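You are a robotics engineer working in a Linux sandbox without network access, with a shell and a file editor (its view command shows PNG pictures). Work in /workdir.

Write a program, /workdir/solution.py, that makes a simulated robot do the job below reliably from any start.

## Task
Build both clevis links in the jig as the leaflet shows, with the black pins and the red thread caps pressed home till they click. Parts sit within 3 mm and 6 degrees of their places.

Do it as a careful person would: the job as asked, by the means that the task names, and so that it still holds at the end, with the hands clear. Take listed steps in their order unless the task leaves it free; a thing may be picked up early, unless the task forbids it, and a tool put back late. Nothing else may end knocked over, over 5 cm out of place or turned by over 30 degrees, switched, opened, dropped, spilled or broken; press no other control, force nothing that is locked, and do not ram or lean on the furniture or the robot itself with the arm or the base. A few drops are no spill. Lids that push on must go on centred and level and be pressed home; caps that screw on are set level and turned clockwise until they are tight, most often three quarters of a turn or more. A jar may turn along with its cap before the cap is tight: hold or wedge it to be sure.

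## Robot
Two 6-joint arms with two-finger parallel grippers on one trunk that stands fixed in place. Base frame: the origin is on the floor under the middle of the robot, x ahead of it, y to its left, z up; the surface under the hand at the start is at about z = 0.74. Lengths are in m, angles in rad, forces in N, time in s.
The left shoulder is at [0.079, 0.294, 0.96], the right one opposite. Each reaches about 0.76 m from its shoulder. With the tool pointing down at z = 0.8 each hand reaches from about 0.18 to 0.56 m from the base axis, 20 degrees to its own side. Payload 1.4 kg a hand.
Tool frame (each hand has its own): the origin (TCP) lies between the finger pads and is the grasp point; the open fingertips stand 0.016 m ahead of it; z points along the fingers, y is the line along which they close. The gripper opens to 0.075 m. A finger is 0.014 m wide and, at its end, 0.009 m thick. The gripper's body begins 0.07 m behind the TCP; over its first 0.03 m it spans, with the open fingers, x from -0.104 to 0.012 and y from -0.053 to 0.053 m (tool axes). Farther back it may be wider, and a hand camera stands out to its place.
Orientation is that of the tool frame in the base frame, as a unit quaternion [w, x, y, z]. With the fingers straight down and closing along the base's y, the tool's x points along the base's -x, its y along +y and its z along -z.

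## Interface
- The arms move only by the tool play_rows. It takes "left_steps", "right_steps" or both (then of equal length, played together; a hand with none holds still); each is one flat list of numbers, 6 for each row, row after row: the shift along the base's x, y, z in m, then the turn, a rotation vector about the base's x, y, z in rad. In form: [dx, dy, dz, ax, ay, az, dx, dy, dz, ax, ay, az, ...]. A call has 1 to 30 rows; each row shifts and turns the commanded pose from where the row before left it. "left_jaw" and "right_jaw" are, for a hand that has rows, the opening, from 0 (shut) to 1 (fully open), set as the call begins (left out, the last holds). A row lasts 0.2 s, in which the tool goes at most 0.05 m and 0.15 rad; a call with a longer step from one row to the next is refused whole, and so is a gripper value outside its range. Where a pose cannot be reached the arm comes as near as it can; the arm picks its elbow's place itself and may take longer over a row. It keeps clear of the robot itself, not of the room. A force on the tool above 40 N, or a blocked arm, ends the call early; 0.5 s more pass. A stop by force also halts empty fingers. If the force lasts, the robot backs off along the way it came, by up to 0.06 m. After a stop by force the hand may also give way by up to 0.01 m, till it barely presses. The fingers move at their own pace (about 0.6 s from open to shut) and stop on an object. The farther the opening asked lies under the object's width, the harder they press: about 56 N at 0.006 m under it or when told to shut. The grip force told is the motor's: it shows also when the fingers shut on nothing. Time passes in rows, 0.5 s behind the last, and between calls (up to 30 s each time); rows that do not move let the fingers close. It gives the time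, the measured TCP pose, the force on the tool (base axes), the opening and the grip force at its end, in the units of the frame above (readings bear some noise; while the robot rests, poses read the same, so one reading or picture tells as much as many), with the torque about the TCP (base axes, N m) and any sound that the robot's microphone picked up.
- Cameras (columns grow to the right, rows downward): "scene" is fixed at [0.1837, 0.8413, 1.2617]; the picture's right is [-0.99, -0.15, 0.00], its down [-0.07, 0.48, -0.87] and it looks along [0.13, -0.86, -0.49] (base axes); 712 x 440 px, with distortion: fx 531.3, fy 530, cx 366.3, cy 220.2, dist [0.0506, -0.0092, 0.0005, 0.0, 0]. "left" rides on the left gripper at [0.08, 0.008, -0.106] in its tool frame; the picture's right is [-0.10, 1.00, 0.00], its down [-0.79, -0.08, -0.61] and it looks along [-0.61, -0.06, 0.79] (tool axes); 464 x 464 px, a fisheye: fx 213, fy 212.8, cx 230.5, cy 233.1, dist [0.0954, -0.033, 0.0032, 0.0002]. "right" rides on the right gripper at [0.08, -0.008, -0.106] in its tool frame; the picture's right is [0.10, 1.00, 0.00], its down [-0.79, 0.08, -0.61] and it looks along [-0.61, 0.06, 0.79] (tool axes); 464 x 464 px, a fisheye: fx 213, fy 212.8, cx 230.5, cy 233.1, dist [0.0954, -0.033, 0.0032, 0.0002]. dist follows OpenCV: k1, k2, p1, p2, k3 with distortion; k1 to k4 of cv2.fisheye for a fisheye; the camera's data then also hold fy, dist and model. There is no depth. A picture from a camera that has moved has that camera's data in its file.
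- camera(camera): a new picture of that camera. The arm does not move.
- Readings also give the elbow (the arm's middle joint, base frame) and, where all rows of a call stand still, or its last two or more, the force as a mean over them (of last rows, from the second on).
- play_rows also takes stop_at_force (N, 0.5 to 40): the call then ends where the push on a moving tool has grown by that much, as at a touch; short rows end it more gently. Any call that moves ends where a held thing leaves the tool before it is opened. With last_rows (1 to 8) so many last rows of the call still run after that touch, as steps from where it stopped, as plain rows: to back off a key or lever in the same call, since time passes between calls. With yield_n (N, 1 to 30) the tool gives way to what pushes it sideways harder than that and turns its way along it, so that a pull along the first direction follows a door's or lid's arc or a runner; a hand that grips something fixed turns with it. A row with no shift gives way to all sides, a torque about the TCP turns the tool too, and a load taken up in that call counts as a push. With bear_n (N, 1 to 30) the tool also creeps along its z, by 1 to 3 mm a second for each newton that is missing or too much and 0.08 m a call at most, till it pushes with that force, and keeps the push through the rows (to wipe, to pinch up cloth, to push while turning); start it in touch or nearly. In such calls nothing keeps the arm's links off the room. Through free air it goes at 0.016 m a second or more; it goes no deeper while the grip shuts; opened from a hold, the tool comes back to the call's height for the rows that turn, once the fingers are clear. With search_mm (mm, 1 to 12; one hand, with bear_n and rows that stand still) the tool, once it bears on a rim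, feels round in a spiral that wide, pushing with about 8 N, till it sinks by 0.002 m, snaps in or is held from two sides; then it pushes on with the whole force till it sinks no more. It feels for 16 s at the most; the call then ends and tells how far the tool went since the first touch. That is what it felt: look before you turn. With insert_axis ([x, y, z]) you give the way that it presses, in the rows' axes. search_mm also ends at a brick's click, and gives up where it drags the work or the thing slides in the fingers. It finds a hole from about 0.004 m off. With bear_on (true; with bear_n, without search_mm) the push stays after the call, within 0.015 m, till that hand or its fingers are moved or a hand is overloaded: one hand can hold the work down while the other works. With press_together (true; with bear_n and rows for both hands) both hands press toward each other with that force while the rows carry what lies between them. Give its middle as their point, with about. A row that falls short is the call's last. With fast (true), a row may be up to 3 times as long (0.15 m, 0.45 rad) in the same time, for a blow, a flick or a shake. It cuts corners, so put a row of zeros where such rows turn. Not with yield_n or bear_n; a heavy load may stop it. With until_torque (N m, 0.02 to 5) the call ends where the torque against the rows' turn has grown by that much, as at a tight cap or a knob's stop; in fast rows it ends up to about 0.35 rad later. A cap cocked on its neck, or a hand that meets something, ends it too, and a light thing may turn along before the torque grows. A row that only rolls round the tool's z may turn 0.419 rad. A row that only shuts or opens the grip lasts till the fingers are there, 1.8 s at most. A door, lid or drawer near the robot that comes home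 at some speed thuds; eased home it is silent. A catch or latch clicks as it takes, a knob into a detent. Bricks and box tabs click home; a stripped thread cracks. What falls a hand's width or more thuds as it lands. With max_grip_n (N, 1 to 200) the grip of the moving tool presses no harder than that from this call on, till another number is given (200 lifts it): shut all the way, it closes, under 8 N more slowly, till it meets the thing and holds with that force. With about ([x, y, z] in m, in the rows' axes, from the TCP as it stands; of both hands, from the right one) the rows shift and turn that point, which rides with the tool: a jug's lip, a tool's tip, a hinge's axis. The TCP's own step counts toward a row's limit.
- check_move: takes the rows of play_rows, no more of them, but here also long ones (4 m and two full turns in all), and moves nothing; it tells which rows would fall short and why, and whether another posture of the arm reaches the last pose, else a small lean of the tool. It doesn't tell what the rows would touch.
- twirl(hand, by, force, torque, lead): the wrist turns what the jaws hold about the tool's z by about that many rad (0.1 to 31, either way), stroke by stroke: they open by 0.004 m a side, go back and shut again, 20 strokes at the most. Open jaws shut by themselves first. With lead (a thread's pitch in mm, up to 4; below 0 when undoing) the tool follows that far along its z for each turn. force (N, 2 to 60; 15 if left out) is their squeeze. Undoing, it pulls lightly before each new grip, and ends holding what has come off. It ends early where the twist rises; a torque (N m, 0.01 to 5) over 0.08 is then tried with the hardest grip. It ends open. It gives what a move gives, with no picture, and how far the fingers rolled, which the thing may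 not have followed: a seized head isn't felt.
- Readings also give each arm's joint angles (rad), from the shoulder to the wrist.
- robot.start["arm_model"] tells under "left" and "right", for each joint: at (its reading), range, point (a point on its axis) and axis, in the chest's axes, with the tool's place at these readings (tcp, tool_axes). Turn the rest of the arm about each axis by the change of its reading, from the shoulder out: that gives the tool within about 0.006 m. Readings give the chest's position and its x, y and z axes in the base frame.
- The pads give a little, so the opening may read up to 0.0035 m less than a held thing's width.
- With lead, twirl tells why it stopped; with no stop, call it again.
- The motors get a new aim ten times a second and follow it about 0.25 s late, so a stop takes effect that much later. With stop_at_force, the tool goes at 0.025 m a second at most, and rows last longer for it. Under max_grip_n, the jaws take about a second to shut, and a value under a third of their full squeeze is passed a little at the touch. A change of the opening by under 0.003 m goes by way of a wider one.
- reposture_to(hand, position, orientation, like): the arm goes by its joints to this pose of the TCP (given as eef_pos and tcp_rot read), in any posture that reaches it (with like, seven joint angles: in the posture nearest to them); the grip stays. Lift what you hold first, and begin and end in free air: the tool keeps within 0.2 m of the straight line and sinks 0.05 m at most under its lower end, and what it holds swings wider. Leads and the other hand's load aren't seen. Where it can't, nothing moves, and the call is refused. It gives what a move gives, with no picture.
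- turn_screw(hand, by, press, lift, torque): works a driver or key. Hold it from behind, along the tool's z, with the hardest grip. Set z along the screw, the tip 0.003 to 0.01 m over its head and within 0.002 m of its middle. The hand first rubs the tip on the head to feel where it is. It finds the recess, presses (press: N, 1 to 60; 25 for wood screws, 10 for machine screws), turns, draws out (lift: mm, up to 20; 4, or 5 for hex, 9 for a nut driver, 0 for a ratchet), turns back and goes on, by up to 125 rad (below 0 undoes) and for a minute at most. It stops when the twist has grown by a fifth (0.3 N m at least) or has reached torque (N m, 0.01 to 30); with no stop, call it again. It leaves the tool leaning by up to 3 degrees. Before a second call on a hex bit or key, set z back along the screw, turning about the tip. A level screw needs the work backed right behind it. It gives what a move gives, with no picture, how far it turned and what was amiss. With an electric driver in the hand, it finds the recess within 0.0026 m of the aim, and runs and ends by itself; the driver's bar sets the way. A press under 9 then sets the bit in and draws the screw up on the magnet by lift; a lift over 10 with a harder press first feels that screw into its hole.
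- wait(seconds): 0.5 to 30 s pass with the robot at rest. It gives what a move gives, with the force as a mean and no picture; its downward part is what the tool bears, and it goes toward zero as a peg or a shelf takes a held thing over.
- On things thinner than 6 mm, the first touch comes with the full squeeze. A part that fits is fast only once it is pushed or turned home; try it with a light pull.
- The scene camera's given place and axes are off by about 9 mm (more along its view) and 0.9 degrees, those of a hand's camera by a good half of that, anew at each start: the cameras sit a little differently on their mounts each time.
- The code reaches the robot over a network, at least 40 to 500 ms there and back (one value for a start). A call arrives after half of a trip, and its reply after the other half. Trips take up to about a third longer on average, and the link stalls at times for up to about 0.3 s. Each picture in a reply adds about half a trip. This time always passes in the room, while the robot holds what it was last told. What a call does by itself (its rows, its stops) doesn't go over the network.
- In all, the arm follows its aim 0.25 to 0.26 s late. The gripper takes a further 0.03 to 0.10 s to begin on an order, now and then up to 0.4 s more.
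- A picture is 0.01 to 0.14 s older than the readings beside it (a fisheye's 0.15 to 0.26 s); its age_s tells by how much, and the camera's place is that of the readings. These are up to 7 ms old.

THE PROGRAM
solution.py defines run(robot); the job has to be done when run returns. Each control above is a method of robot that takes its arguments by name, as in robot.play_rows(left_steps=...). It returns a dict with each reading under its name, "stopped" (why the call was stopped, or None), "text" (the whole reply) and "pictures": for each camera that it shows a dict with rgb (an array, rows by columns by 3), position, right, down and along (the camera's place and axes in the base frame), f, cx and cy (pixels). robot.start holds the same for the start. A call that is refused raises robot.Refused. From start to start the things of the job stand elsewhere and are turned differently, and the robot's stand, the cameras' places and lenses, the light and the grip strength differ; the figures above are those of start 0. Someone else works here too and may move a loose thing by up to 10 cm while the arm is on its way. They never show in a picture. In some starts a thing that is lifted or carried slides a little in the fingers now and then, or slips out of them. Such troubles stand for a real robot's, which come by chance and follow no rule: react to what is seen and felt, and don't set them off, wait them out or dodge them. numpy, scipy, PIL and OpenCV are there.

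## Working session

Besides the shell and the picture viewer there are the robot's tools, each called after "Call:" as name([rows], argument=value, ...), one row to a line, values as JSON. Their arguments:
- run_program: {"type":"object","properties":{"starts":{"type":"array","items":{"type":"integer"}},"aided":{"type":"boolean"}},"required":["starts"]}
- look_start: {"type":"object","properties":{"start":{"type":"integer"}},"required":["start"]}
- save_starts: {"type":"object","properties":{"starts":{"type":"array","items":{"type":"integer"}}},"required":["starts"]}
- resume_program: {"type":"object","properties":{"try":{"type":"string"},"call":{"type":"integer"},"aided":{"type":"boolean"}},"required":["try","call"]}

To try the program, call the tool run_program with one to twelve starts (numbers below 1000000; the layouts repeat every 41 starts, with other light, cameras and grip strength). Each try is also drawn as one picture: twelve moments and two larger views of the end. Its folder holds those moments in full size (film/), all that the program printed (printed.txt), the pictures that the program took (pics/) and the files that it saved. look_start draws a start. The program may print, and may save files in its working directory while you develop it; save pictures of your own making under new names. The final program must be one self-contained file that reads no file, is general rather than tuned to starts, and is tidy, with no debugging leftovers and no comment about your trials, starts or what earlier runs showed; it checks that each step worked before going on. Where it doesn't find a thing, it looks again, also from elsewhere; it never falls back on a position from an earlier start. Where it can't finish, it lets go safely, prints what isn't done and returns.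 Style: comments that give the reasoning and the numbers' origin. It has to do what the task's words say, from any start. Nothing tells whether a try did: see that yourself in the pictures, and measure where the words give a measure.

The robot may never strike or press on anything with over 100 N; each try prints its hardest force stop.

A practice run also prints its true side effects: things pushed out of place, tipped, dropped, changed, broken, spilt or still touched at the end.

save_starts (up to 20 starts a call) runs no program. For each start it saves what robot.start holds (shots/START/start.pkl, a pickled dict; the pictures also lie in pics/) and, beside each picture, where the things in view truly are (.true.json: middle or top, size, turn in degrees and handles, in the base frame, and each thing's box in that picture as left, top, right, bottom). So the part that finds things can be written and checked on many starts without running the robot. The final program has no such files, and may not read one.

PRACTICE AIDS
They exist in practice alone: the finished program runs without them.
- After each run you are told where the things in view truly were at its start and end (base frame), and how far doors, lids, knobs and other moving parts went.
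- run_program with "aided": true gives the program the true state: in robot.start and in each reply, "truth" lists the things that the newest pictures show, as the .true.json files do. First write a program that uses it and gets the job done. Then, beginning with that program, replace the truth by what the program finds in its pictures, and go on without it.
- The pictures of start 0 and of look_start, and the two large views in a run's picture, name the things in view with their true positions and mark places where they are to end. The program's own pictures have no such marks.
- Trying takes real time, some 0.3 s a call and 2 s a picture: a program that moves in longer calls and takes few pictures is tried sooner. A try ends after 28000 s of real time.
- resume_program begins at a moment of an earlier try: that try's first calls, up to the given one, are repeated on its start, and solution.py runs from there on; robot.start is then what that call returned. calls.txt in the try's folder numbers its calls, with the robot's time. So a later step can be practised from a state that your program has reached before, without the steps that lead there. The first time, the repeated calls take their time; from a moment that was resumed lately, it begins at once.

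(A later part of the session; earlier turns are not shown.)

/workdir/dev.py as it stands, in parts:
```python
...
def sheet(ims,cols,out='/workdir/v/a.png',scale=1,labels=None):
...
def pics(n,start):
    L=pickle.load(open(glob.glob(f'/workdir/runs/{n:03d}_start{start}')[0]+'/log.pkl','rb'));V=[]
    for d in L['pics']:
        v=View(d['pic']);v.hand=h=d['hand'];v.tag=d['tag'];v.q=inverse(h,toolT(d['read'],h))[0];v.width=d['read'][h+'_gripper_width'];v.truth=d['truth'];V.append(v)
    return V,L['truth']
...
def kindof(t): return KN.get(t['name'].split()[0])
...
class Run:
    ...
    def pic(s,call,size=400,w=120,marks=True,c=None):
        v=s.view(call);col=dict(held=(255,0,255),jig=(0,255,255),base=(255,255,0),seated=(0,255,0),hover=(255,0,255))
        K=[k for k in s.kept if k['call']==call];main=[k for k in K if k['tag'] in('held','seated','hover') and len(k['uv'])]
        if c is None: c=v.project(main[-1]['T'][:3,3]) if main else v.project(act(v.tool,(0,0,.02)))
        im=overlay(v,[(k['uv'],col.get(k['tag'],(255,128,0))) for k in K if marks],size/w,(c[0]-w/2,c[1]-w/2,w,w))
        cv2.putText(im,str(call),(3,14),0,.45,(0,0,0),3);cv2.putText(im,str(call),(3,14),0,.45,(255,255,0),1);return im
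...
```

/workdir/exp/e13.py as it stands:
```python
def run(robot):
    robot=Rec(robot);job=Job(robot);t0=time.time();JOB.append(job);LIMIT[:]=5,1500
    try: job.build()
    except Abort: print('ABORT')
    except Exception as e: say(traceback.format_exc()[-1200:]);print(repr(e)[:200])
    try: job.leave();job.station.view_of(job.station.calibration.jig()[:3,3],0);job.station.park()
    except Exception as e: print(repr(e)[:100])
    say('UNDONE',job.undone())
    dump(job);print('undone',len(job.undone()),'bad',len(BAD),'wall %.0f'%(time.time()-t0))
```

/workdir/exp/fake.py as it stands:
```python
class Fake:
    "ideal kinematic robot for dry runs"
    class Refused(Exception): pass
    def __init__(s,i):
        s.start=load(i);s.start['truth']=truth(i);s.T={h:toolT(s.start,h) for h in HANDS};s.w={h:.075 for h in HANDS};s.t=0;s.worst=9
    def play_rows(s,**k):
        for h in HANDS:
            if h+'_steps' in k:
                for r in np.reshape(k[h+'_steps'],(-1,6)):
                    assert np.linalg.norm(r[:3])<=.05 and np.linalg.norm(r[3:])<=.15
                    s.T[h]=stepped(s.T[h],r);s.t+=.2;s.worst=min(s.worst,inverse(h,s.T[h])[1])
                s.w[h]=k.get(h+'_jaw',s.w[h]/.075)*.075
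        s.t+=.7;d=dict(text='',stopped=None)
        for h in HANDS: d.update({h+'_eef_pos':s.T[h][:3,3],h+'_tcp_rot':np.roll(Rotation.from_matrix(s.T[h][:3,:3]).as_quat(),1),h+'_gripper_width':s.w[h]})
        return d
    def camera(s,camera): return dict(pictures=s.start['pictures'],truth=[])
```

Call:
run_program(starts=[3,4,7,8,12,16,20,27], aided=true)

```text
start 3: the program ran to its end; ended at 1040 s after 551 calls; force stops 1, the hardest at 40 N; side effects: none; picture: runs/017_start3/film.png
truly, at the start (base frame, m): blue link bar middle [0.537, 0.057, 0.745], turned -58.0 degrees; bronze bush middle [0.439, -0.2, 0.745], turned 27.0 degrees; steel clevis fork middle [0.332, 0.321, 0.752], turned 69.0 degrees; bronze bush middle [0.646, -0.042, 0.745], turned 75.0 degrees; steel clevis fork middle [0.402, 0.312, 0.752], turned 109.0 degrees; green link bar middle [0.636, 0.068, 0.745], turned -90.0 degrees; bronze bush middle [0.435, -0.15, 0.745], turned -61.0 degrees; steel clevis fork middle [0.464, 0.301, 0.752], turned 105.0 degrees; bronze bush middle [0.349, -0.205, 0.745], turned -5.0 degrees; steel clevis fork middle [0.592, 0.235, 0.752], turned 89.0 degrees; black lock pin middle [0.555, -0.065, 0.761], turned -19.0 degrees; red thread cap middle [0.5, -0.13, 0.754], turned -91.0 degrees; black lock pin middle [0.757, -0.221, 0.761], turned 70.0 degrees; red thread cap middle [0.499, -0.17, 0.754], turned -91.0 degrees; black lock pin middle [0.427, -0.3, 0.761], turned 176.0 degrees; red thread cap middle [0.498, -0.21, 0.754], turned -91.0 degrees
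truly, at the end (base frame, m): blue link bar middle [0.435, 0.05, 0.763], turned -89.0 degrees; bronze bush middle [0.355, 0.002, 0.764], turned -62.0 degrees; steel clevis fork middle [0.435, -0.033, 0.764], turned -105.0 degrees; bronze bush middle [0.434, 0.11, 0.764], turned -34.0 degrees; steel clevis fork middle [0.355, 0.121, 0.764], turned 89.0 degrees; green link bar middle [0.355, 0.05, 0.763], turned -89.0 degrees; steel clevis fork middle [0.355, -0.021, 0.764], turned -92.0 degrees; bronze bush middle [0.355, 0.097, 0.764], turned 85.0 degrees; steel clevis fork middle [0.442, 0.149, 0.765], turned 27.0 degrees; black lock pin middle [0.435, -0.01, 0.768], turned -44.0 degrees; red thread cap middle [0.5, -0.13, 0.754], turned -91.0 degrees; black lock pin middle [0.744, -0.212, 0.748], turned 89.0 degrees; red thread cap middle [0.499, -0.17, 0.754], turned -91.0 degrees; black lock pin middle [0.356, 0.002, 0.768], turned 94.0 degrees; red thread cap middle [0.498, -0.21, 0.754], turned -91.0 degrees; black lock pin middle [0.354, 0.098, 0.768], turned -160.0 degrees
ABORT
undone 5 bad 6 wall 1447

start 4: the program ran to its end; ended at 663 s after 265 calls; force stops 1, the hardest at 40 N; side effects: none; picture: runs/017_start4/film.png
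truly, at the start (base frame, m): blue link bar middle [0.553, 0.014, 0.745], turned 89.0 degrees; bronze bush middle [0.506, -0.006, 0.745], turned -47.0 degrees; steel clevis fork middle [0.316, 0.271, 0.752], turned 83.0 degrees; bronze bush middle [0.731, -0.31, 0.745], turned 47.0 degrees; steel clevis fork middle [0.435, 0.273, 0.752], turned 111.0 degrees; green link bar middle [0.563, 0.171, 0.745], turned 178.0 degrees; bronze bush middle [0.323, -0.172, 0.745], turned 65.0 degrees; steel clevis fork middle [0.492, 0.245, 0.752], turned 86.0 degrees; bronze bush middle [0.292, -0.125, 0.745], turned 28.0 degrees; steel clevis fork middle [0.589, 0.279, 0.752], turned 48.0 degrees; black lock pin middle [0.664, 0.248, 0.761], turned 101.0 degrees; red thread cap middle [0.504, -0.125, 0.754], turned -80.0 degrees; black lock pin middle [0.613, 0.128, 0.761], turned 39.0 degrees; red thread cap middle [0.512, -0.164, 0.754], turned -80.0 degrees; black lock pin middle [0.629, -0.02, 0.761], turned -141.0 degrees; red thread cap middle [0.519, -0.204, 0.754], turned -80.0 degrees
truly, at the end (base frame, m): blue link bar middle [0.435, 0.05, 0.763], turned -90.0 degrees; bronze bush middle [0.354, 0.098, 0.764], turned 91.0 degrees; steel clevis fork middle [0.316, 0.271, 0.752], turned 83.0 degrees; steel clevis fork middle [0.435, 0.273, 0.752], turned 111.0 degrees; green link bar middle [0.355, 0.05, 0.763], turned 91.0 degrees; bronze bush middle [0.356, 0.002, 0.764], turned 20.0 degrees; steel clevis fork middle [0.492, 0.245, 0.752], turned 86.0 degrees; bronze bush middle [0.435, 0.11, 0.764], turned 119.0 degrees; steel clevis fork middle [0.589, 0.279, 0.752], turned 48.0 degrees; black lock pin middle [0.664, 0.248, 0.761], turned 101.0 degrees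; red thread cap middle [0.504, -0.125, 0.754], turned -80.0 degrees; black lock pin middle [0.613, 0.128, 0.761], turned 39.0 degrees; red thread cap middle [0.512, -0.164, 0.754], turned -80.0 degrees; black lock pin middle [0.629, -0.02, 0.761], turned -141.0 degrees; red thread cap middle [0.519, -0.204, 0.754], turned -80.0 degrees; black lock pin middle [0.595, -0.304, 0.761], turned -73.0 degrees
ABORT
undone 13 bad 6 wall 976

start 7: the program ran to its end; ended at 1572 s after 872 calls; force stops 0; side effects: none; picture: runs/017_start7/film.png
truly, at the start (base frame, m): blue link bar middle [0.5, -0.053, 0.745], turned -87.0 degrees; bronze bush middle [0.373, -0.239, 0.745], turned -162.0 degrees; steel clevis fork middle [0.251, 0.204, 0.752], turned 99.0 degrees; bronze bush middle [0.484, -0.391, 0.745], turned -144.0 degrees; steel clevis fork middle [0.487, 0.121, 0.752], turned 76.0 degrees; green link bar middle [0.555, 0.222, 0.745], turned -93.0 degrees; bronze bush middle [0.548, 0.083, 0.745], turned 111.0 degrees; steel clevis fork middle [0.311, 0.278, 0.752], turned 79.0 degrees; bronze bush middle [0.53, -0.36, 0.745], turned 52.0 degrees; steel clevis fork middle [0.42, 0.311, 0.752], turned 55.0 degrees; black lock pin middle [0.321, -0.37, 0.761], turned -62.0 degrees; red thread cap middle [0.487, -0.18, 0.754], turned -90.0 degrees; black lock pin middle [0.301, -0.186, 0.761], turned -24.0 degrees; red thread cap middle [0.487, -0.22, 0.754], turned -90.0 degrees; black lock pin middle [0.563, 0.002, 0.761], turned 105.0 degrees; red thread cap middle [0.487, -0.26, 0.754], turned -90.0 degrees
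truly, at the end (base frame, m): blue link bar middle [0.385, 0.0, 0.763], turned -90.0 degrees; steel clevis fork middle [0.306, 0.07, 0.764], turned 91.0 degrees; steel clevis fork middle [0.305, -0.071, 0.764], turned -90.0 degrees; green link bar middle [0.305, 0.0, 0.763], turned 90.0 degrees; bronze bush middle [0.385, -0.061, 0.764], turned 18.0 degrees; steel clevis fork middle [0.385, 0.082, 0.764], turned 90.0 degrees; bronze bush middle [0.305, -0.048, 0.764], turned 60.0 degrees; steel clevis fork middle [0.385, -0.083, 0.764], turned -91.0 degrees; black lock pin middle [0.305, 0.048, 0.768], turned 27.0 degrees; red thread cap middle [0.305, -0.099, 0.764], turned 0.0 degrees; black lock pin middle [0.385, -0.06, 0.768], turned -75.0 degrees; red thread cap middle [0.385, -0.111, 0.764], turned -1.0 degrees; black lock pin middle [0.385, 0.06, 0.768], turned -166.0 degrees; red thread cap middle [0.384, 0.111, 0.764], turned -180.0 degrees; black lock pin middle [0.305, -0.048, 0.768], turned 144.0 degrees; red thread cap middle [0.373, -0.212, 0.748], turned 91.0 degrees
ABORT
undone 1 bad 5 wall 2153

start 8: the program ran to its end; ended at 1410 s after 690 calls; force stops 0; side effects: none; picture: runs/017_start8/film.png
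truly, at the start (base frame, m): blue link bar middle [0.252, -0.092, 0.745], turned -43.0 degrees; bronze bush middle [0.484, -0.011, 0.745], turned -100.0 degrees; steel clevis fork middle [0.265, 0.357, 0.752], turned 101.0 degrees; bronze bush middle [0.379, -0.13, 0.745], turned -15.0 degrees; steel clevis fork middle [0.442, 0.225, 0.752], turned 62.0 degrees; green link bar middle [0.475, 0.36, 0.745], turned -84.0 degrees; bronze bush middle [0.563, 0.072, 0.745], turned 45.0 degrees; steel clevis fork middle [0.363, 0.317, 0.752], turned 102.0 degrees; bronze bush middle [0.463, -0.306, 0.745], turned -145.0 degrees; steel clevis fork middle [0.365, 0.41, 0.752], turned 94.0 degrees; black lock pin middle [0.544, -0.252, 0.761], turned 46.0 degrees; red thread cap middle [0.457, -0.068, 0.754], turned -92.0 degrees; black lock pin middle [0.498, 0.051, 0.761], turned 49.0 degrees; red thread cap middle [0.455, -0.108, 0.754], turned -92.0 degrees; black lock pin middle [0.37, -0.31, 0.761], turned 141.0 degrees; red thread cap middle [0.453, -0.148, 0.754], turned -92.0 degrees
truly, at the end (base frame, m): blue link bar middle [0.335, 0.1, 0.763], turned -90.0 degrees; bronze bush middle [0.52, 0.043, 0.745], turned 144.0 degrees; steel clevis fork middle [0.265, 0.357, 0.752], turned 101.0 degrees; bronze bush middle [0.253, 0.052, 0.764], turned -57.0 degrees; steel clevis fork middle [0.336, 0.183, 0.764], turned 90.0 degrees; green link bar middle [0.255, 0.1, 0.763], turned 87.0 degrees; steel clevis fork middle [0.255, 0.028, 0.764], turned -89.0 degrees; steel clevis fork middle [0.335, 0.017, 0.764], turned -90.0 degrees; black lock pin middle [0.552, -0.236, 0.748], turned -1.0 degrees; red thread cap middle [0.46, -0.067, 0.754], turned -93.0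 degrees; black lock pin middle [0.336, 0.04, 0.768], turned -40.0 degrees; red thread cap middle [0.458, -0.106, 0.754], turned -93.0 degrees; black lock pin middle [0.359, -0.3, 0.748], turned -173.0 degrees; red thread cap middle [0.455, -0.146, 0.754], turned -93.0 degrees; black lock pin middle [0.335, 0.16, 0.768], turned 115.0 degrees; red thread cap middle [0.453, -0.186, 0.754], turned -93.0 degrees
ABORT
undone 8 bad 6 wall 1877

start 12: the program ran to its end; ended at 1229 s after 708 calls; force stops 0; side effects: none; picture: runs/017_start12/film.png
truly, at the start (base frame, m): blue link bar middle [0.409, -0.112, 0.745], turned -118.0 degrees; bronze bush middle [0.192, -0.123, 0.745], turned -82.0 degrees; steel clevis fork middle [0.269, 0.184, 0.752], turned 78.0 degrees; bronze bush middle [0.21, -0.286, 0.745], turned -51.0 degrees; steel clevis fork middle [0.336, 0.17, 0.752], turned 102.0 degrees; green link bar middle [0.433, 0.08, 0.745], turned 132.0 degrees; bronze bush middle [0.515, -0.422, 0.745], turned 80.0 degrees; steel clevis fork middle [0.418, 0.197, 0.752], turned 81.0 degrees; bronze bush middle [0.357, -0.347, 0.745], turned 170.0 degrees; steel clevis fork middle [0.474, 0.237, 0.752], turned 95.0 degrees; black lock pin middle [0.257, -0.283, 0.761], turned -85.0 degrees; red thread cap middle [0.413, -0.223, 0.754], turned -90.0 degrees; black lock pin middle [0.509, -0.347, 0.75], turned 91.0 degrees; red thread cap middle [0.413, -0.263, 0.754], turned -90.0 degrees; black lock pin middle [0.242, -0.405, 0.761], turned 12.0 degrees; red thread cap middle [0.413, -0.303, 0.754], turned -90.0 degrees
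truly, at the end (base frame, m): blue link bar middle [0.335, -0.05, 0.763], turned -90.0 degrees; steel clevis fork middle [0.255, 0.02, 0.764], turned 90.0 degrees; steel clevis fork middle [0.335, 0.032, 0.764], turned 89.0 degrees; green link bar middle [0.255, -0.05, 0.763], turned 90.0 degrees; steel clevis fork middle [0.335, -0.133, 0.764], turned -94.0 degrees; bronze bush middle [0.255, -0.098, 0.764], turned -178.0 degrees; steel clevis fork middle [0.255, -0.121, 0.764], turned -88.0 degrees; black lock pin middle [0.255, -0.098, 0.768], turned 78.0 degrees; red thread cap middle [0.336, 0.06, 0.764], turned 178.0 degrees; black lock pin middle [0.255, -0.002, 0.768], turned -57.0 degrees; red thread cap middle [0.254, -0.149, 0.764], turned -1.0 degrees; black lock pin middle [0.335, -0.11, 0.768], turned -1.0 degrees; red thread cap middle [0.334, -0.161, 0.764], turned -1.0 degrees; black lock pin middle [0.335, 0.01, 0.768], turned 97.0 degrees; red thread cap middle [0.256, 0.048, 0.764], turned 179.0 degrees; green plug middle [0.277, 0.49, 0.747], turned -90.0 degrees
undone 0 bad 2 wall 1752

start 16: the program ran to its end; ended at 991 s after 476 calls; force stops 0; side effects: none; picture: runs/017_start16/film.png
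truly, at the start (base frame, m): blue link bar middle [0.523, -0.012, 0.745], turned -74.0 degrees; bronze bush middle [0.37, -0.229, 0.745], turned -146.0 degrees; steel clevis fork middle [0.297, 0.275, 0.752], turned 107.0 degrees; bronze bush middle [0.429, -0.308, 0.745], turned 76.0 degrees; steel clevis fork middle [0.365, 0.197, 0.752], turned 92.0 degrees; green link bar middle [0.546, 0.325, 0.745], turned 121.0 degrees; bronze bush middle [0.601, 0.034, 0.745], turned 78.0 degrees; steel clevis fork middle [0.449, 0.24, 0.752], turned 82.0 degrees; bronze bush middle [0.378, -0.297, 0.745], turned -74.0 degrees; steel clevis fork middle [0.462, 0.133, 0.752], turned 93.0 degrees; black lock pin middle [0.44, 0.007, 0.761], turned 177.0 degrees; red thread cap middle [0.51, -0.134, 0.754], turned -95.0 degrees; black lock pin middle [0.504, -0.237, 0.754], turned 56.0 degrees; red thread cap middle [0.506, -0.174, 0.754], turned -95.0 degrees; black lock pin middle [0.454, -0.06, 0.761], turned -113.0 degrees; red thread cap middle [0.503, -0.213, 0.754], turned -95.0 degrees
truly, at the end (base frame, m): blue link bar middle [0.385, 0.0, 0.763], turned -90.0 degrees; steel clevis fork middle [0.305, 0.071, 0.764], turned 90.0 degrees; steel clevis fork middle [0.305, -0.07, 0.764], turned -90.0 degrees; green link bar middle [0.305, 0.0, 0.763], turned 90.0 degrees; steel clevis fork middle [0.385, -0.083, 0.764], turned -95.0 degrees; steel clevis fork middle [0.385, 0.083, 0.764], turned 90.0 degrees; black lock pin middle [0.385, -0.06, 0.768], turned 166.0 degrees; red thread cap middle [0.51, -0.134, 0.754], turned -95.0 degrees; black lock pin middle [0.504, -0.237, 0.754], turned 56.0 degrees; red thread cap middle [0.506, -0.174, 0.754], turned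 -95.0 degrees; black lock pin middle [0.305, 0.048, 0.768], turned -6.0 degrees; red thread cap middle [0.503, -0.213, 0.754], turned -95.0 degrees; black lock pin middle [0.385, 0.06, 0.768], turned 149.0 degrees; red thread cap middle [0.5, -0.256, 0.755], turned -94.0 degrees; green plug middle [0.327, 0.54, 0.747], turned -90.0 degrees; wooden pin board middle [0.532, -0.197, 0.755], turned -95.0 degrees
ABORT
undone 5 bad 6 wall 1381

start 20: the program ran to its end; ended at 1215 s after 621 calls; force stops 0; side effects: none; picture: runs/017_start20/film.png
truly, at the start (base frame, m): blue link bar middle [0.451, 0.407, 0.745], turned 20.0 degrees; bronze bush middle [0.553, -0.3, 0.745], turned -39.0 degrees; steel clevis fork middle [0.351, 0.291, 0.752], turned 111.0 degrees; bronze bush middle [0.373, -0.272, 0.745], turned 176.0 degrees; steel clevis fork middle [0.438, 0.274, 0.752], turned 92.0 degrees; green link bar middle [0.634, 0.012, 0.745], turned 91.0 degrees; bronze bush middle [0.664, -0.221, 0.745], turned 132.0 degrees; steel clevis fork middle [0.499, 0.26, 0.752], turned 82.0 degrees; bronze bush middle [0.438, -0.249, 0.745], turned 163.0 degrees; steel clevis fork middle [0.58, 0.198, 0.752], turned 84.0 degrees; black lock pin middle [0.552, 0.123, 0.761], turned 20.0 degrees; red thread cap middle [0.552, -0.108, 0.754], turned -97.0 degrees; black lock pin middle [0.4, -0.176, 0.761], turned 83.0 degrees; red thread cap middle [0.547, -0.148, 0.754], turned -97.0 degrees; black lock pin middle [0.648, -0.035, 0.754], turned -91.0 degrees; red thread cap middle [0.542, -0.187, 0.754], turned -97.0 degrees
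truly, at the end (base frame, m): blue link bar middle [0.435, 0.05, 0.763], turned -88.0 degrees; steel clevis fork middle [0.436, 0.131, 0.764], turned 90.0 degrees; bronze bush middle [0.353, 0.092, 0.758], turned 34.0 degrees; steel clevis fork middle [0.355, 0.136, 0.765], turned 88.0 degrees; green link bar middle [0.309, 0.035, 0.753], turned 68.0 degrees; steel clevis fork middle [0.435, -0.032, 0.764], turned -90.0 degrees; bronze bush middle [0.353, -0.005, 0.757], turned -158.0 degrees; steel clevis fork middle [0.308, 0.168, 0.755], turned 132.0 degrees; black lock pin middle [0.552, 0.123, 0.761], turned 20.0 degrees; red thread cap middle [0.552, -0.108, 0.754], turned -97.0 degrees; black lock pin middle [0.4, -0.176, 0.761], turned 83.0 degrees; red thread cap middle [0.547, -0.148, 0.754], turned -97.0 degrees; black lock pin middle [0.393, -0.014, 0.76], turned -56.0 degrees; red thread cap middle [0.542, -0.187, 0.754], turned -97.0 degrees; black lock pin middle [0.318, -0.197, 0.761], turned -135.0 degrees; red thread cap middle [0.537, -0.227, 0.754], turned -97.0 degrees
ABORT
undone 11 bad 7 wall 1746

start 27: the program ran to its end; ended at 590 s after 256 calls; force stops 0; side effects: none; picture: runs/017_start27/film.png
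truly, at the start (base frame, m): blue link bar middle [0.367, 0.173, 0.745], turned -92.0 degrees; bronze bush middle [0.212, -0.335, 0.745], turned -122.0 degrees; steel clevis fork middle [0.196, 0.307, 0.752], turned 100.0 degrees; bronze bush middle [0.188, -0.086, 0.745], turned 81.0 degrees; steel clevis fork middle [0.282, 0.316, 0.752], turned 51.0 degrees; green link bar middle [0.416, 0.03, 0.745], turned -6.0 degrees; bronze bush middle [0.516, 0.051, 0.745], turned -6.0 degrees; steel clevis fork middle [0.35, 0.373, 0.752], turned 82.0 degrees; bronze bush middle [0.268, -0.187, 0.745], turned -141.0 degrees; steel clevis fork middle [0.441, 0.313, 0.752], turned 111.0 degrees; black lock pin middle [0.508, 0.219, 0.761], turned 50.0 degrees; red thread cap middle [0.385, -0.096, 0.754], turned -92.0 degrees; black lock pin middle [0.395, -0.024, 0.761], turned 126.0 degrees; red thread cap middle [0.384, -0.136, 0.754], turned -92.0 degrees; black lock pin middle [0.216, -0.209, 0.761], turned 138.0 degrees; red thread cap middle [0.382, -0.176, 0.754], turned -92.0 degrees
truly, at the end (base frame, m): blue link bar middle [0.285, 0.1, 0.763], turned -90.0 degrees; steel clevis fork middle [0.196, 0.307, 0.752], turned 100.0 degrees; bronze bush middle [0.205, 0.052, 0.764], turned 3.0 degrees; steel clevis fork middle [0.282, 0.316, 0.752], turned 51.0 degrees; green link bar middle [0.205, 0.1, 0.763], turned 90.0 degrees; bronze bush middle [0.205, 0.148, 0.764], turned -131.0 degrees; steel clevis fork middle [0.35, 0.373, 0.752], turned 82.0 degrees; bronze bush middle [0.285, 0.16, 0.764], turned 33.0 degrees; steel clevis fork middle [0.441, 0.313, 0.752], turned 111.0 degrees; black lock pin middle [0.508, 0.219, 0.761], turned 50.0 degrees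; red thread cap middle [0.385, -0.096, 0.754], turned -92.0 degrees; black lock pin middle [0.395, -0.024, 0.761], turned 126.0 degrees; red thread cap middle [0.384, -0.136, 0.754], turned -92.0 degrees; black lock pin middle [0.216, -0.209, 0.761], turned 138.0 degrees; red thread cap middle [0.382, -0.176, 0.754], turned -92.0 degrees; black lock pin middle [0.438, -0.028, 0.761], turned -79.0 degrees
ABORT
undone 13 bad 6 wall 852
```

```bash
cd /workdir
cat > lb <<'E'
#!/bin/bash
# lb run start : only what went badly, with the move it belongs to
grep -E " (MOVE|TROUBLE|STUCK|BLOCKED|REPLAN|NO MOVE|Traceback|search) " /workdir/runs/$(printf %03d $1)_start$2/log.txt | awk '$3=="MOVE"{m=$0;next} $3=="BLOCKED"{if(m){print m;m=""};b++;next} $3=="search"{if(m){print m;m=""};s++;next} {if(m){print m;m=""}; if(b||s)print "        blocked "b" search "s;b=0;s=0; print}' | sed "s/[(),']//g; s/  */ /g; s/the right arm was stopped//; s/the left arm was stopped//" | cut -c1-${W:-140}
E
chmod +x lb; for s in 3 4 7 8; do echo "== $s"; ./lb 17 $s; done
```

```text
== 3
 30 44 MOVE blue blue 0 left cost 0.4 w18 [0.54 0.05 0.74] -58/0/11 direct
 37 88 TROUBLE : stopped in row 8 left hand: the force on the tool passed its limit at 40 N the readings are from after the stop; the comman
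 90 180 MOVE bush green 1 right cost 0.3 w20 [ 0.35 -0.21 0.75] 60/0/0 direct
 121 233 MOVE bush green -1 right cost 0.0 w20 [ 0.43 -0.21 0.75] 100/0/0 direct
 196 367 MOVE bush blue 1 left cost 0.3 w20 [0.37 0.24 0.75] 0/0/0 direct
 303 573 MOVE fork blue -1 left cost 0.5 w24 [0.32 0.3 0.75] 69/1/20 direct
 blocked 4 search 1
 311 590 TROUBLE the fingers did not get the fork
 316 597 MOVE fork blue 1 left cost 1.3 w12 [0.59 0.21 0.75] 89/-10/0 direct
 blocked 0 search 1
 325 628 TROUBLE : stopped in row 11 left hand: the held thing left the tool; the commanded pose is now the measured one
 330 636 MOVE fork blue 1 left cost 0.2 w24 [0.44 0.2 0.75] -53/-1/10 direct
 blocked 0 search 1
 368 704 STUCK fork blue 1 22.15
 533 1000 MOVE pin blue 1 right cost 2.0 w17 [ 0.75 -0.23 0.76] 20/0/55 direct
 542 1019 TROUBLE the fingers did not get the pin
 blocked 0 search 1
 547 1026 NO MOVE pin [pin blue 1] [array[[-0.15 -0.1 -0.98 0.74] [ 0.01 -1. 0.1 -0.22] [-0.99 0. 0.15 0.75]]]
== 4
 144 281 MOVE bush blue -1 right cost 4.6 w20 [ 0.72 -0.31 0.75] 20/0/50 via [ 0.42 -0.14 0.75]
 151 299 TROUBLE the fingers did not get the bush
 156 306 MOVE bush blue -1 right cost 35.1 w20 [ 0.74 -0.3 0.75] 20/0/50 via [ 0.42 -0.14 0.75]
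 blocked 0 search 1
 164 327 TROUBLE : stopped in row 6 right hand: the force on the tool passed its limit at 40 N the readings are from after the stop; the com
 169 334 MOVE bush blue -1 right cost 36.0 w20 [ 0.74 -0.3 0.75] 20/0/50 via [ 0.42 -0.14 0.75]
 blocked 0 search 1
 175 348 TROUBLE the fingers did not get the bush
 blocked 0 search 3
 184 368 NO MOVE bush [bush blue -1] []
 blocked 0 search 19
 223 504 NO MOVE bush [bush blue -1] []
 blocked 0 search 18
 261 652 NO MOVE bush [bush blue -1] []
== 7
 75 155 MOVE bush blue -1 left cost 0.2 w20 [0.56 0.08 0.75] 90/0/-10 direct
 84 180 TROUBLE the fingers did not get the bush
 134 276 MOVE bush blue -1 right cost 0.0 w20 [ 0.53 -0.37 0.75] 70/0/0 direct
 blocked 0 search 3
 143 300 TROUBLE the fingers do not get down to the bush
 187 381 MOVE bush blue -1 left cost 0.2 w20 [0.48 0.04 0.75] 0/0/10 direct
 407 766 MOVE pin blue 1 right cost 0.9 w17 [ 0.58 -0.01 0.76] 20/0/30 direct
 442 825 MOVE cap green -1 right cost 2.0 w16 [ 0.49 -0.19 0.76] 1/0/12 direct
 491 908 MOVE cap green 1 right cost 2.1 w16 [ 0.49 -0.31 0.76] 0/0/15 direct
 blocked 17 search 1
 575 1050 TROUBLE the cap does not go in
 585 1065 MOVE cap blue -1 right cost 2.4 w16 [ 0.49 -0.27 0.76] 0/0/12 direct
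 blocked 10 search 1
 655 1184 TROUBLE the cap does not go in
 665 1199 MOVE cap blue -1 right cost 2.4 w16 [ 0.49 -0.23 0.76] 0/0/12 direct
 776 1405 MOVE cap green 1 right cost 2.3 w16 [ 0.38 -0.22 0.75] 0/0/0 direct
 blocked 16 search 1
 858 1546 TROUBLE the cap does not go in
== 8
 102 212 MOVE bush blue -1 right cost 0.0 w20 [ 0.45 -0.32 0.75] -20/0/0 direct
 108 225 TROUBLE the fingers did not get the bush
 135 277 MOVE bush green 1 right cost 0.4 w20 [ 0.47 -0.28 0.75] 20/0/0 direct
 blocked 10 search 1
 228 444 TROUBLE the bush does not go in
 238 461 MOVE bush blue -1 right cost 4.4 w20 [ 0.48 -0.02 0.75] 59/0/43 direct
 blocked 0 search 1
 247 483 TROUBLE the fingers did not get the bush
 252 491 MOVE bush green 1 left cost 1.9 w20 [0.51 0.03 0.75] -10/0/10 direct
 259 509 MOVE bush blue -1 right cost 0.5 w20 [ 0.48 -0.28 0.75] 10/0/0 direct
 295 578 MOVE bush green 1 left cost 2.5 w20 [0.51 0.03 0.75] -20/0/20 direct
 302 595 MOVE bush green 1 left cost 2.2 w20 [0.51 0.03 0.75] -10/0/10 direct
 308 613 MOVE bush green 1 left cost 3.5 w20 [0.51 0.03 0.75] -20/0/20 direct
 314 630 MOVE bush green 1 left cost 4.3 w20 [0.51 0.03 0.75] -10/0/10 direct
 320 644 MOVE bush green 1 left cost 2.3 w20 [0.51 0.03 0.75] -10/0/10 direct
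 326 658 MOVE bush green 1 left cost 4.3 w20 [0.51 0.03 0.75] -10/0/10 direct
 blocked 1 search 15
 332 673 NO MOVE bush [bush green 1] [array[[ 1. 0. 0. 0.51] [-0. 1. 0. 0.03] [-0. -0. 1. 0.75]]]
 370 766 MOVE bush green 1 left cost 2.5 w20 [0.51 0.03 0.75] -10/-1/10 direct
 376 779 MOVE bush green 1 left cost 3.8 w20 [0.51 0.03 0.75] -20/0/20 direct
 382 794 MOVE bush green 1 left cost 1.8 w20 [0.51 0.03 0.75] -20/0/10 direct
 blocked 0 search 22
 394 820 TROUBLE the bush does not lie in the fingers as it should
 405 840 MOVE bush green 1 left cost 3.1 w20 [0.52 0.03 0.75] -20/0/20 direct
 411 855 MOVE bush green 1 left cost 2.2 w20 [0.52 0.03 0.75] -20/0/20 direct
 417 871 MOVE bush green 1 left cost 3.0 w20 [0.52 0.03 0.75] -20/0/20 direct
 423 886 MOVE bush green 1 left cost 1.3 w20 [0.52 0.03 0.75] -20/0/20 direct
 429 901 MOVE bush green 1 left cost 2.7 w20 [0.52 0.03 0.75] -20/0/20 direct
 435 915 MOVE bush green 1 left cost 1.8 w20 [0.52 0.03 0.75] -20/0/20 direct
 441 929 MOVE bush green 1 left cost 2.8 w20 [0.52 0.03 0.75] -20/0/20 direct
 447 944 MOVE bush green 1 left cost 2.5 w20 [0.52 0.03 0.75] -20/0/20 direct
 453 958 MOVE bush green 1 left cost 2.1 w20 [0.52 0.03 0.75] -20/0/20 direct
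 596 1236 MOVE pin green -1 right cost 0.3 w17 [ 0.36 -0.32 0.76] -60/0/0 direct
 blocked 10 search 20
 676 1380 TROUBLE the pin does not go in
```

```bash
cd /workdir; for s in 12 16 20 27; do echo "== $s"; ./lb 17 $s; done
```

```text
== 12
 54 101 MOVE green green 0 left cost 0.3 w18 [0.44 0.07 0.74] -48/0/0 direct
 61 116 TROUBLE the fingers did not get the green
 66 123 MOVE green green 0 left cost 0.5 w18 [ 0.45 -0.01 0.74] -47/0/10 direct
 147 254 MOVE bush green 1 right cost 0.3 w20 [ 0.19 -0.13 0.75] 40/0/-10 direct
 blocked 1 search 1
 153 262 TROUBLE : time: 262.2 left_eef_pos: [0.2831 0.337 1.0786] left_tcp_rot: [0.196 -0.054 0.979 0.026] left_force: [-0.2 1.0 0.1] left_
 158 268 MOVE bush blue -1 right cost 0.5 w20 [ 0.21 -0.29 0.75] 60/0/-20 direct
 361 599 MOVE pin green 1 right cost 0.0 w17 [ 0.26 -0.29 0.76] 30/0/0 direct
 369 623 MOVE pin blue 1 right cost 1.7 w17 [ 0.68 -0.2 0.76] 50/0/50 direct
 505 866 MOVE cap blue -1 right cost 2.3 w16 [ 0.41 -0.31 0.76] 0/0/12 direct
 536 917 MOVE cap green -1 right cost 2.0 w16 [ 0.41 -0.27 0.76] 0/0/12 direct
 577 979 MOVE cap blue 1 left cost 5.7 w16 [ 0.41 -0.23 0.76] 180/10/-30 direct
 643 1120 MOVE cap green 1 right cost 2.3 w16 [0.42 0. 0.75] 0/0/0 direct
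== 16
 144 297 MOVE bush blue 1 right cost 3.3 w20 [0.61 0.03 0.75] 30/0/38 via [0.47 0.05 0.75]
 151 314 TROUBLE the fingers did not get the bush
 174 365 MOVE bush blue 1 left cost 0.2 w20 [0.47 0.05 0.75] 30/0/0 direct
 353 720 MOVE pin blue 1 right cost 0.3 w17 [ 0.51 -0.36 0.76] -50/0/0 direct
 391 797 MOVE pin green 1 right cost 1.3 w17 [ 0.46 -0.06 0.75] -10/0/30 direct
 blocked 2 search 1
 402 823 TROUBLE : time: 823.4 left_eef_pos: [0.2792 0.3319 1.0778] left_tcp_rot: [0.187 -0.052 0.981 0.011] left_force: [0.2 0.0 -0.1] left
 411 841 MOVE pin green 1 right cost 2.2 w17 [ 0.45 -0.06 0.75] -9/0/31 direct
 blocked 0 search 1
 421 867 TROUBLE : time: 866.9 left_eef_pos: [0.279 0.3319 1.0778] left_tcp_rot: [0.187 -0.052 0.981 0.011] left_force: [0.3 0.4 -0.6] left_
 430 884 MOVE pin green 1 left cost 2.0 w17 [ 0.45 -0.05 0.75] -8/0/31 direct
 blocked 0 search 1
 467 966 NO MOVE pin [pin green -1] []
 blocked 0 search 1
 470 974 NO MOVE pin [pin green -1] [array[[-0.16 0.03 -0.99 0.51] [-0. -1. -0.03 -0.24] [-0.99 0. 0.16 0.75]]]
 blocked 0 search 1
 472 978 NO MOVE pin [pin green -1] [array[[-0.15 0.04 -0.99 0.51] [-0.01 -1. -0.04 -0.24] [-0.99 0. 0.15 0.75]]]
== 20
 75 146 MOVE bush green -1 right cost 0.0 w20 [ 0.43 -0.25 0.75] 40/0/0 direct
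 blocked 10 search 
 153 269 TROUBLE the bush does not go in
 237 399 MOVE bush green -1 right cost 0.3 w20 [ 0.43 -0.25 0.75] -90/0/10 direct
 304 521 MOVE bush blue 1 left cost 0.4 w20 [0.52 0.05 0.75] -130/0/-10 direct
 blocked 3 search 4
 353 602 NO MOVE bush [bush green -1] []
 blocked 0 search 19
 393 730 NO MOVE bush [bush green -1] []
 blocked 0 search 18
 431 854 NO MOVE bush [bush green -1] []
 496 1008 MOVE fork green 1 left cost 0.0 w24 [0.44 0.25 0.75] -88/2/1 direct
 blocked 0 search 18
 537 1073 STUCK fork green 1 14.16
 569 1126 MOVE fork green 1 left cost 1.9 w12 [0.57 0.17 0.75] 83/-10/-16 direct
 617 1206 STUCK fork green 1 16.20
 617 1206 NO MOVE fork [fork green 1] [array[[-0.01 -1. 0.01 0.35] [ 1. -0.01 0. 0.11] [-0. 0.01 1. 0.76]] array[[-0.01 -1. 0.01 0.35] [ 1. 
== 27
 149 285 MOVE bush blue -1 right cost 0.5 w20 [ 0.23 -0.33 0.75] -60/0/-10 direct
 157 304 TROUBLE the fingers did not get the bush
 blocked 0 search 3
 166 330 NO MOVE bush [bush blue -1] []
 blocked 0 search 19
 205 432 NO MOVE bush [bush blue -1] []
 blocked 0 search 18
 243 539 NO MOVE bush [bush blue -1] []
 blocked 0 search 1
 246 548 NO MOVE bush [bush blue -1] [array[[ 1. 0. 0. 0.17] [-0. 1. 0. -0.33] [-0. -0. 1. 0.75]]]
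 blocked 0 search 3
 252 570 NO MOVE bush [bush blue -1] []
```

```bash
cd /workdir; export OMP_NUM_THREADS=1; cat > exp/t33.py <<'E'
# picks that failed: what the truth says about the nearest part of that kind before and after
exec(open('/workdir/dev.py').read());import re
n=int(sys.argv[1])
for st in map(int,sys.argv[2:]):
    R=Run(n,st);lines=open(R.dir+'/log.txt').read().split('\n');calls=sorted(R.pics)
    for i,l in enumerate(lines):
        if 'TROUBLE the fingers' in l or 'does not lie' in l:
            c=int(l.split()[0]);j=max(k for k in range(i) if ' MOVE ' in lines[k]);kind=lines[j].split("'")[1];c0=int(lines[j].split()[0])
            K=[k for k in R.kept if c0<k['call']<=c and k['tag']=='hover'];p=K[-1]['T'][:3,3]
            print('==',st,lines[j][:110])
            for x in lines[j+1:i]:
                if ' TEXT' not in x: print('     ',x[:110])
            for cc in [k['call'] for k in K]+[x for x in calls if x>c][:1]:
                t=[t for t in R.pics[cc]['truth'] or [] if kindof(t)==kind]
                if t: t=min(t,key=lambda t:np.linalg.norm(np.array(t['centre'])-p));print('   truth',cc,t['centre'],t.get('tilt'),'est-truth',(p-t['centre'])*1000)
E
python3 exp/t33.py 17 3 4 7 8 12 16 27 | grep -v settle | cut -c1-120 | head -120
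```

```text
== 3  303  573 MOVE ('fork', 'blue', -1) left cost 0.5 w24 [0.32 0.3 0.75] 69/1/20 direct
       305  577 first [-0.17 0.99 -0.11 0.25 -0.1 0.83] True
       307  580 hover [-0.59 0.02 0.08 -0.01 0.33 -0.59] m0.13 s0.10 l391
       311  590 width 0.10 24.50 [-0.25 0. 0.01 0. -0.19 -0. ]
   truth 305 [0.332, 0.321, 0.752] 90 est-truth [ -9.69 -21.92  -0.11]
   truth 307 [0.317, 0.251, 0.752] 90 est-truth [ 5.31 48.08 -0.11]
   truth 316 [0.317, 0.251, 0.752] 90 est-truth [ 5.31 48.08 -0.11]
== 3  533 1000 MOVE ('pin', 'blue', 1) right cost 2.0 w17 [ 0.75 -0.23 0.76] 20/0/55 direct
       535 1004 first [-2.98 -0.22 -0.02 0.19 -0.28 -0. ] True
       537 1007 hover [ 0.4 1.18 -2.32 -0.08 -0.2 -0. ] m0.81 s0.59 l172
       542 1019 width 0.10 17.40 [ 0.84 -0. 0.35 -0. -0.1 -0. ]
   truth 535 [0.757, -0.221, 0.761] 0 est-truth [-9.79 -4.46 -1.83]
   truth 537 [0.757, -0.221, 0.761] 0 est-truth [-9.79 -4.46 -1.83]
   truth 547 [0.744, -0.212, 0.748] 82 est-truth [  3.21 -13.46  11.17]
== 4  144  281 MOVE ('bush', 'blue', -1) right cost 4.6 w20 [ 0.72 -0.31 0.75] 20/0/50 via [ 0.42 -0.14 0.75]
       147  293 first [-0.19 -0.27 -0.01 0.15 -0.34 -0. ] True
       149  296 hover [ 0.58 -2.89 -1.99 0.15 -0.14 -0. ] m0.65 s0.45 l121
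       151  299 width 0.00 20.00 [ 0.49 0. 0.67 0. 0.04 -0. ]
   truth 147 [0.731, -0.31, 0.745] 0 est-truth [-6.87  1.24 -1.5 ]
   truth 149 [0.731, -0.31, 0.745] 0 est-truth [-6.87  1.24 -1.5 ]
   truth 156 [0.749, -0.302, 0.745] 0 est-truth [-24.87  -6.76  -1.5 ]
== 4  169  334 MOVE ('bush', 'blue', -1) right cost 36.0 w20 [ 0.74 -0.3 0.75] 20/0/50 via [ 0.42 -0.14 0.75]
       171  342 first [ 2.94 -3.24 -0.01 -0.02 -0.03 -0. ] True
       173  345 hover [-0.09 -0.45 -1.88 0.02 -0.04 0. ] m0.64 s0.44 l120
       175  348 width 0.10 20.00 [ 0.27 -0. 0.26 0. -0.4 0. ]
   truth 171 [0.749, -0.302, 0.745] 0 est-truth [-7.1   1.45 -1.4 ]
   truth 173 [0.749, -0.302, 0.745] 0 est-truth [-7.1   1.45 -1.4 ]
   truth 180 [0.848, -0.275, 0.745] 0 est-truth [-106.1   -25.55   -1.4 ]
== 7   75  155 MOVE ('bush', 'blue', -1) left cost 0.2 w20 [0.56 0.08 0.75] 90/0/-10 direct
        77  163 first [ 7.81 -3.71 -0. 0.03 -0.01 -0. ] True
        79  168 hover [ 0.11 0.14 0.03 -0. 0. -0. ] m0.00 s0.02 l116
        84  180 width 0.00 20.00 [-0.46 -0. -0.27 0. 0.03 0. ]
   truth 77 [0.548, 0.083, 0.745] 0 est-truth [ 18.07 -10.14   0.52]
   truth 79 [0.602, 0.11, 0.745] 1 est-truth [-35.93 -37.14   0.52]
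   truth 89 [0.613, 0.115, 0.745] 0 est-truth [-46.93 -42.14   0.52]
== 7  134  276 MOVE ('bush', 'blue', -1) right cost 0.0 w20 [ 0.53 -0.37 0.75] 70/0/0 direct
       136  280 first [ 2.23 1.09 -0. -0.05 -0.01 0. ] True
       138  285 hover [-0.18 -0.2 -0.37 -0.12 0.06 0. ] m0.89 s0.69 l128
   truth 136 [0.53, -0.36, 0.745] 0 est-truth [ 5.6  -8.5   0.12]
   truth 138 [0.53, -0.36, 0.745] 0 est-truth [ 5.6  -8.5   0.12]
   truth 148 [0.53, -0.36, 0.745] 0 est-truth [ 5.6  -8.5   0.12]
== 8  102  212 MOVE ('bush', 'blue', -1) right cost 0.0 w20 [ 0.45 -0.32 0.75] -20/0/0 direct
       104  217 first [-0.64 -0.19 -0. 0.04 0.05 0. ] True
       106  221 hover [-0.06 -0.1 -0.02 0. 0. 0. ] m0.00 s0.02 l129
       108  225 width 0.10 20.00 [-1.05 0. -0.54 0. 0.23 0. ]
   truth 104 [0.463, -0.306, 0.745] 0 est-truth [-15.52 -11.55   0.47]
   truth 106 [0.489, -0.264, 0.745] 0 est-truth [-41.52 -53.55   0.47]
   truth 113 [0.489, -0.264, 0.745] 0 est-truth [-41.52 -53.55   0.47]
== 8  238  461 MOVE ('bush', 'blue', -1) right cost 4.4 w20 [ 0.48 -0.02 0.75] 59/0/43 direct
       240  468 first [-4.36 -2.33 -0.01 0.21 -0.13 -1.04] True
       242  471 hover [ 0.94 -1.08 -1.63 0.07 -0.04 0.2 ] m0.21 s0.22 l102
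       247  483 width 0.00 20.00 [ 1.12 0. -0.06 -0. -0.03 0. ]
   truth 240 [0.484, -0.011, 0.745] 0 est-truth [ -8.88 -14.45   1.86]
   truth 242 [0.484, -0.011, 0.745] 0 est-truth [ -8.88 -14.45   1.86]
   truth 252 [0.516, 0.047, 0.745] 0 est-truth [-40.88 -72.45   1.86]
== 8  382  794 MOVE ('bush', 'green', 1) left cost 1.8 w20 [0.51 0.03 0.75] -20/0/10 direct
       384  799 first [-1.67 -1.3 -0. -0.01 -0.02 -0. ] True
       386  803 hover [-0.29 -0.35 -0.06 0. -0.01 0. ] m1.00 s0.43 l15
       392  819 width 19.10 20.00 [-1. 0. -0.64 0. -0.28 0. ]
       394  820 held [-0. -0.23 0.06 -0.09 -0.06 0. ] m0.34 s0.21 l140
       394  820 SLID? [-0.97 -0.06 -0.38 -0.68 11.75 -0.07] m0.34>0.23 s0.21>0.21
   truth 384 [0.516, 0.047, 0.745] 0 est-truth [ -5.52 -18.69   0.44]
   truth 386 [0.516, 0.047, 0.745] 0 est-truth [ -5.52 -18.69   0.44]
   truth 403 [0.52, 0.043, 0.745] 0 est-truth [ -9.52 -14.69   0.44]
== 12   54  101 MOVE ('green', 'green', 0) left cost 0.3 w18 [0.44 0.07 0.74] -48/0/0 direct
        57  109 first [ 1. -1.23 -0.02 -0.18 -0.29 -0.1 ] True
        59  113 hover [ 0.55 0.24 0.02 -0. 0.01 -0.18] m0.00 s0.01 l469
        61  116 width 0.00 17.50 [ 0.22 -0. 0.32 -0. 0.02 0. ]
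   truth 57 [0.433, 0.08, 0.745] 0 est-truth [ 6.14 -7.18 -0.55]
   truth 59 [0.448, -0.005, 0.745] 0 est-truth [-8.86 77.82 -0.55]
   truth 66 [0.448, -0.005, 0.745] 0 est-truth [-8.86 77.82 -0.55]
== 16  144  297 MOVE ('bush', 'blue', 1) right cost 3.3 w20 [0.61 0.03 0.75] 30/0/38 via [0.47 0.05 0.75]
       146  304 first [-3.11 -2.48 -0. -0.19 0.43 0. ] True
       148  307 hover [-1.52 0.98 -1.5 -0.06 0.36 0. ] m0.91 s0.63 l127
       151  314 width 0.10 20.00 [-0.82 -0. -0.37 -0. 0.08 0. ]
   truth 146 [0.601, 0.034, 0.745] 0 est-truth [ 2.5  -4.31 -1.01]
   truth 148 [0.601, 0.034, 0.745] 0 est-truth [ 2.5  -4.31 -1.01]
   truth 156 [0.635, 0.059, 0.745] 0 est-truth [-31.5  -29.31  -1.01]
== 27  149  285 MOVE ('bush', 'blue', -1) right cost 0.5 w20 [ 0.23 -0.33 0.75] -60/0/-10 direct
       152  292 first [-0.74 1.35 -0. 0.03 0.01 -0. ] True
       154  297 hover [-0.37 0.26 -0.07 -0.01 -0.01 -0. ] m0.00 s0.03 l116
       157  304 width 0.20 20.00 [ 0.64 -0. 0.47 0. 0. -0. ]
   truth 152 [0.212, -0.335, 0.745] 0 est-truth [14.18  5.55  0.42]
   truth 154 [0.149, -0.333, 0.745] 0 est-truth [77.18  3.55  0.42]
   truth 162 [0.149, -0.333, 0.745] 0 est-truth [77.18  3.55  0.42]
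```

```bash
cd /workdir; ./lg 17 20 75 125 " (settle|TEXT) " | grep -v -E "held|jig m" | sed 's/  */ /g' | head -48; echo; ./lg 17 20 75 100 " (settle|TEXT) " | grep -E "held|jig m" | head -8
```

```text
 75 146 SEATED m0.73 s0.48 l711 [-0.09 0.41 0.77 0.14 0.13 0.12] [1.21 1.21]
 75 146 HOME ('green', 'green', 0)
 75 146 MOVE ('bush', 'green', -1) right cost 0.0 w20 [ 0.43 -0.25 0.75] 40/0/0 direct
 77 150 first [ 2.56 -0.22 0. 0.05 -0.03 0. ] True
 79 154 hover [-0.29 0.34 -0.06 -0.15 0.11 0. ] m0.75 s0.70 l135
 83 162 width 18.80 20.00 [ 0.7 0. 0.04 -0. 0.1 -0. ]
 87 168 base m0.12 l551 [-0.51 -0.47 0.06 -0. 0. -0.39]
 89 171 base m0.10 l539 [-0.14 -1.08 0.1 0.01 0. -0.75]
 89 171 line_up [-5.64 3. 10.72] [ 2.15 -0.21 0.03]
 91 175 base m0.12 l538 [-0.45 -0.49 0.05 0. 0. -1.09]
 91 175 line_up [-11.48 2.28 3.94] [ 2.62 -0.04 0.27]
 93 178 base m0.08 l535 [ 0.06 -1.61 0.12 -0. 0.02 0.66]
 93 178 line_up [-4.36 1.35 2.91] [ 0.93 -0.5 -0.17]
 95 181 base m0.15 l549 [ 0.08 -2.19 0.18 0. -0.02 -0. ]
 95 181 line_up [ 5.13 -4.14 -2.56] [-1.03 0.51 0.33]
 96 183 advance [0. 0. 1.4] [ 4.6 -4.16 9.52] []
 96 183 BLOCKED [ 4.6 -4.16 9.52] [ 0.35 0.43 -0.84] 0.00
 97 184 advance [ 4.6 -4.16 13.4 ] [ 5.2 -4.61 10.24] []
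 99 187 base m0.15 l554 [ 0.15 -1.87 0.14 0. 0.01 0.69]
 99 187 line_up [ 3.98 -1.68 -2.33] [-1.2 0.12 -0.02]
 101 190 base m0.13 l556 [-0.32 -2. 0.12 0. 0.05 0.25]
 101 190 line_up [ 3.26 -0.27 -2.29] [-0.36 0.49 0.07]
 103 193 base m0.12 l559 [-0.02 -2.08 0.16 -0. 0.01 0.05]
 103 193 line_up [ 3.15 -0.34 -2.28] [-0.54 0.83 -0.07]
 105 196 base m0.14 l555 [-0.23 -1.85 0.15 -0. 0.03 0.7 ]
 105 196 line_up [ 2.24 0.8 -2.31] [-0.17 -0.49 -0.02]
 106 198 advance [0. 0. 1.4] [1.77 0.31 9.8 ] []
 106 198 BLOCKED [1.77 0.31 9.8 ] [ 0.36 0.43 -0.82] 0.50
 107 199 advance [ 1.77 0.31 13.4 ] [ 2.75 1.29 10.9 ] []
 109 202 SLID? [-0.11 0.16 0.41 -1.3 2.9 -0.43] m0.60>0.69 s0.57>0.57
 109 202 base m0.13 l550 [ 0.22 -1.62 0.13 -0. 0.02 1.25]
 109 202 line_up [ 1.81 0.21 -2.69] [-0.23 0.21 -0.08]
 111 205 SLID? [-0.1 0.07 0.11 -0.18 1.46 -0.02] m0.59>0.65 s0.54>0.54
 111 205 base m0.12 l536 [ 0.07 -1.18 0.07 0. 0.07 2.02]
 111 205 line_up [-0.4 0.87 -1.21] [-0.14 -0.24 -0.07]
 113 208 SLID? [-0.04 -0.02 0.55 0.26 -1.85 0.1 ] m0.60>0.66 s0.57>0.58
 113 208 base m0.11 l525 [ 0.21 -1.45 0.11 0. 0.04 1.47]
 113 208 line_up [-0.49 -1.33 -1.6 ] [0.25 0.37 0. ]
 115 212 SLID? [-0.26 -0.15 0.81 -1.29 -9.47 0.06] m0.60>0.60 s0.55>0.56
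 115 212 base m0.13 l545 [ 0.2 -0.59 0.06 -0. 0.06 2.95]
 115 212 line_up [ 1.25 -0.23 -2.52] [ 0.07 0.4 -0.16]
 116 214 advance [0. 0. 1.4] [ 0.09 -1.27 9.37] []
 116 214 BLOCKED [ 0.09 -1.27 9.37] [ 0.37 0.45 -0.81] 0.50
 117 215 advance [ 0.09 -1.27 13.4 ] [ 1.22 -2.57 11.23] []
 119 217 base m0.13 l549 [ 0.35 -1.78 0.15 0. 0.03 1.54]
 119 217 line_up [ 1.27 -0.4 -1.87] [-0.38 0.21 -0.09]
 121 221 base m0.11 l552 [ 0.37 -1.53 0.13 0. 0.01 1.25]
 121 221 line_up [ 0.16 0.42 -0.51] [-0.19 -0.25 -0.08]

  75  146 jig m0.94 l443 [ 0.02 1.05 1.33 0.81 0.63 -0.1 ] [0.18 0.19 0.13]
  85  164 held [-0.42 -0.18 -0.36 -0.1 -1.06 -0.05] m0.63 s0.51 l143
  87  168 held [-0.11 0.07 0.04 -0.13 -0.07 0.02] m0.68 s0.59 l141
  87  168 jig m0.94 l777 [-0.56 1.95 -0.24 -0.02 -0.01 0.12] [0.16 0.13 0.26]
  89  171 held [-0.05 -0.03 -0.09 -0.01 0.7 -0.04] m0.78 s0.60 l144
  89  171 jig m0.95 l835 [-0.06 0.15 -0.18 -0.21 0.1 0.05] [0.16 0.13 0.25]
  91  175 held [-0.08 0.06 -0.08 0.48 0.66 0.02] m0.71 s0.58 l143
  91  175 jig m0.97 l729 [ 0.39 -1.88 -0.35 -0.42 0.06 -0.05] [0.16 0.14 0.24]
```

```bash
cd /workdir; export OMP_NUM_THREADS=1; python3 - <<'E'
exec(open('/workdir/dev.py').read())
ims=[]
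for st,a,n in((20,84,4),(8,146,4),(7,500,4)):
    R=Run(17,st);cs=[c for c in sorted(R.pics) if c>=a][:12];cs=[cs[0],cs[2],cs[5],cs[8]]
    for c in cs:
        ims.append(R.pic(c,330,90))
    print(st,cs,[(t['name'][:6],t['centre'],t.get('tilt'),t['yaw']) for t in R.pics[cs[1]]['truth'] if t['centre'][2]>.768])
sheet(ims,4)
E
```

```text
20 [85, 89, 95, 103] [('green ', [0.355, 0.048, 0.772], 15, 90.0), ('bronze', [0.359, 0.007, 0.786], 2, 72.0), ('black ', [0.366, 0.001, 0.77], 81, -86.0)]
8 [146, 150, 160, 168] [('bronze', [0.256, 0.147, 0.774], 2, -166.0)]
7 [501, 505, 513, 521] []
```

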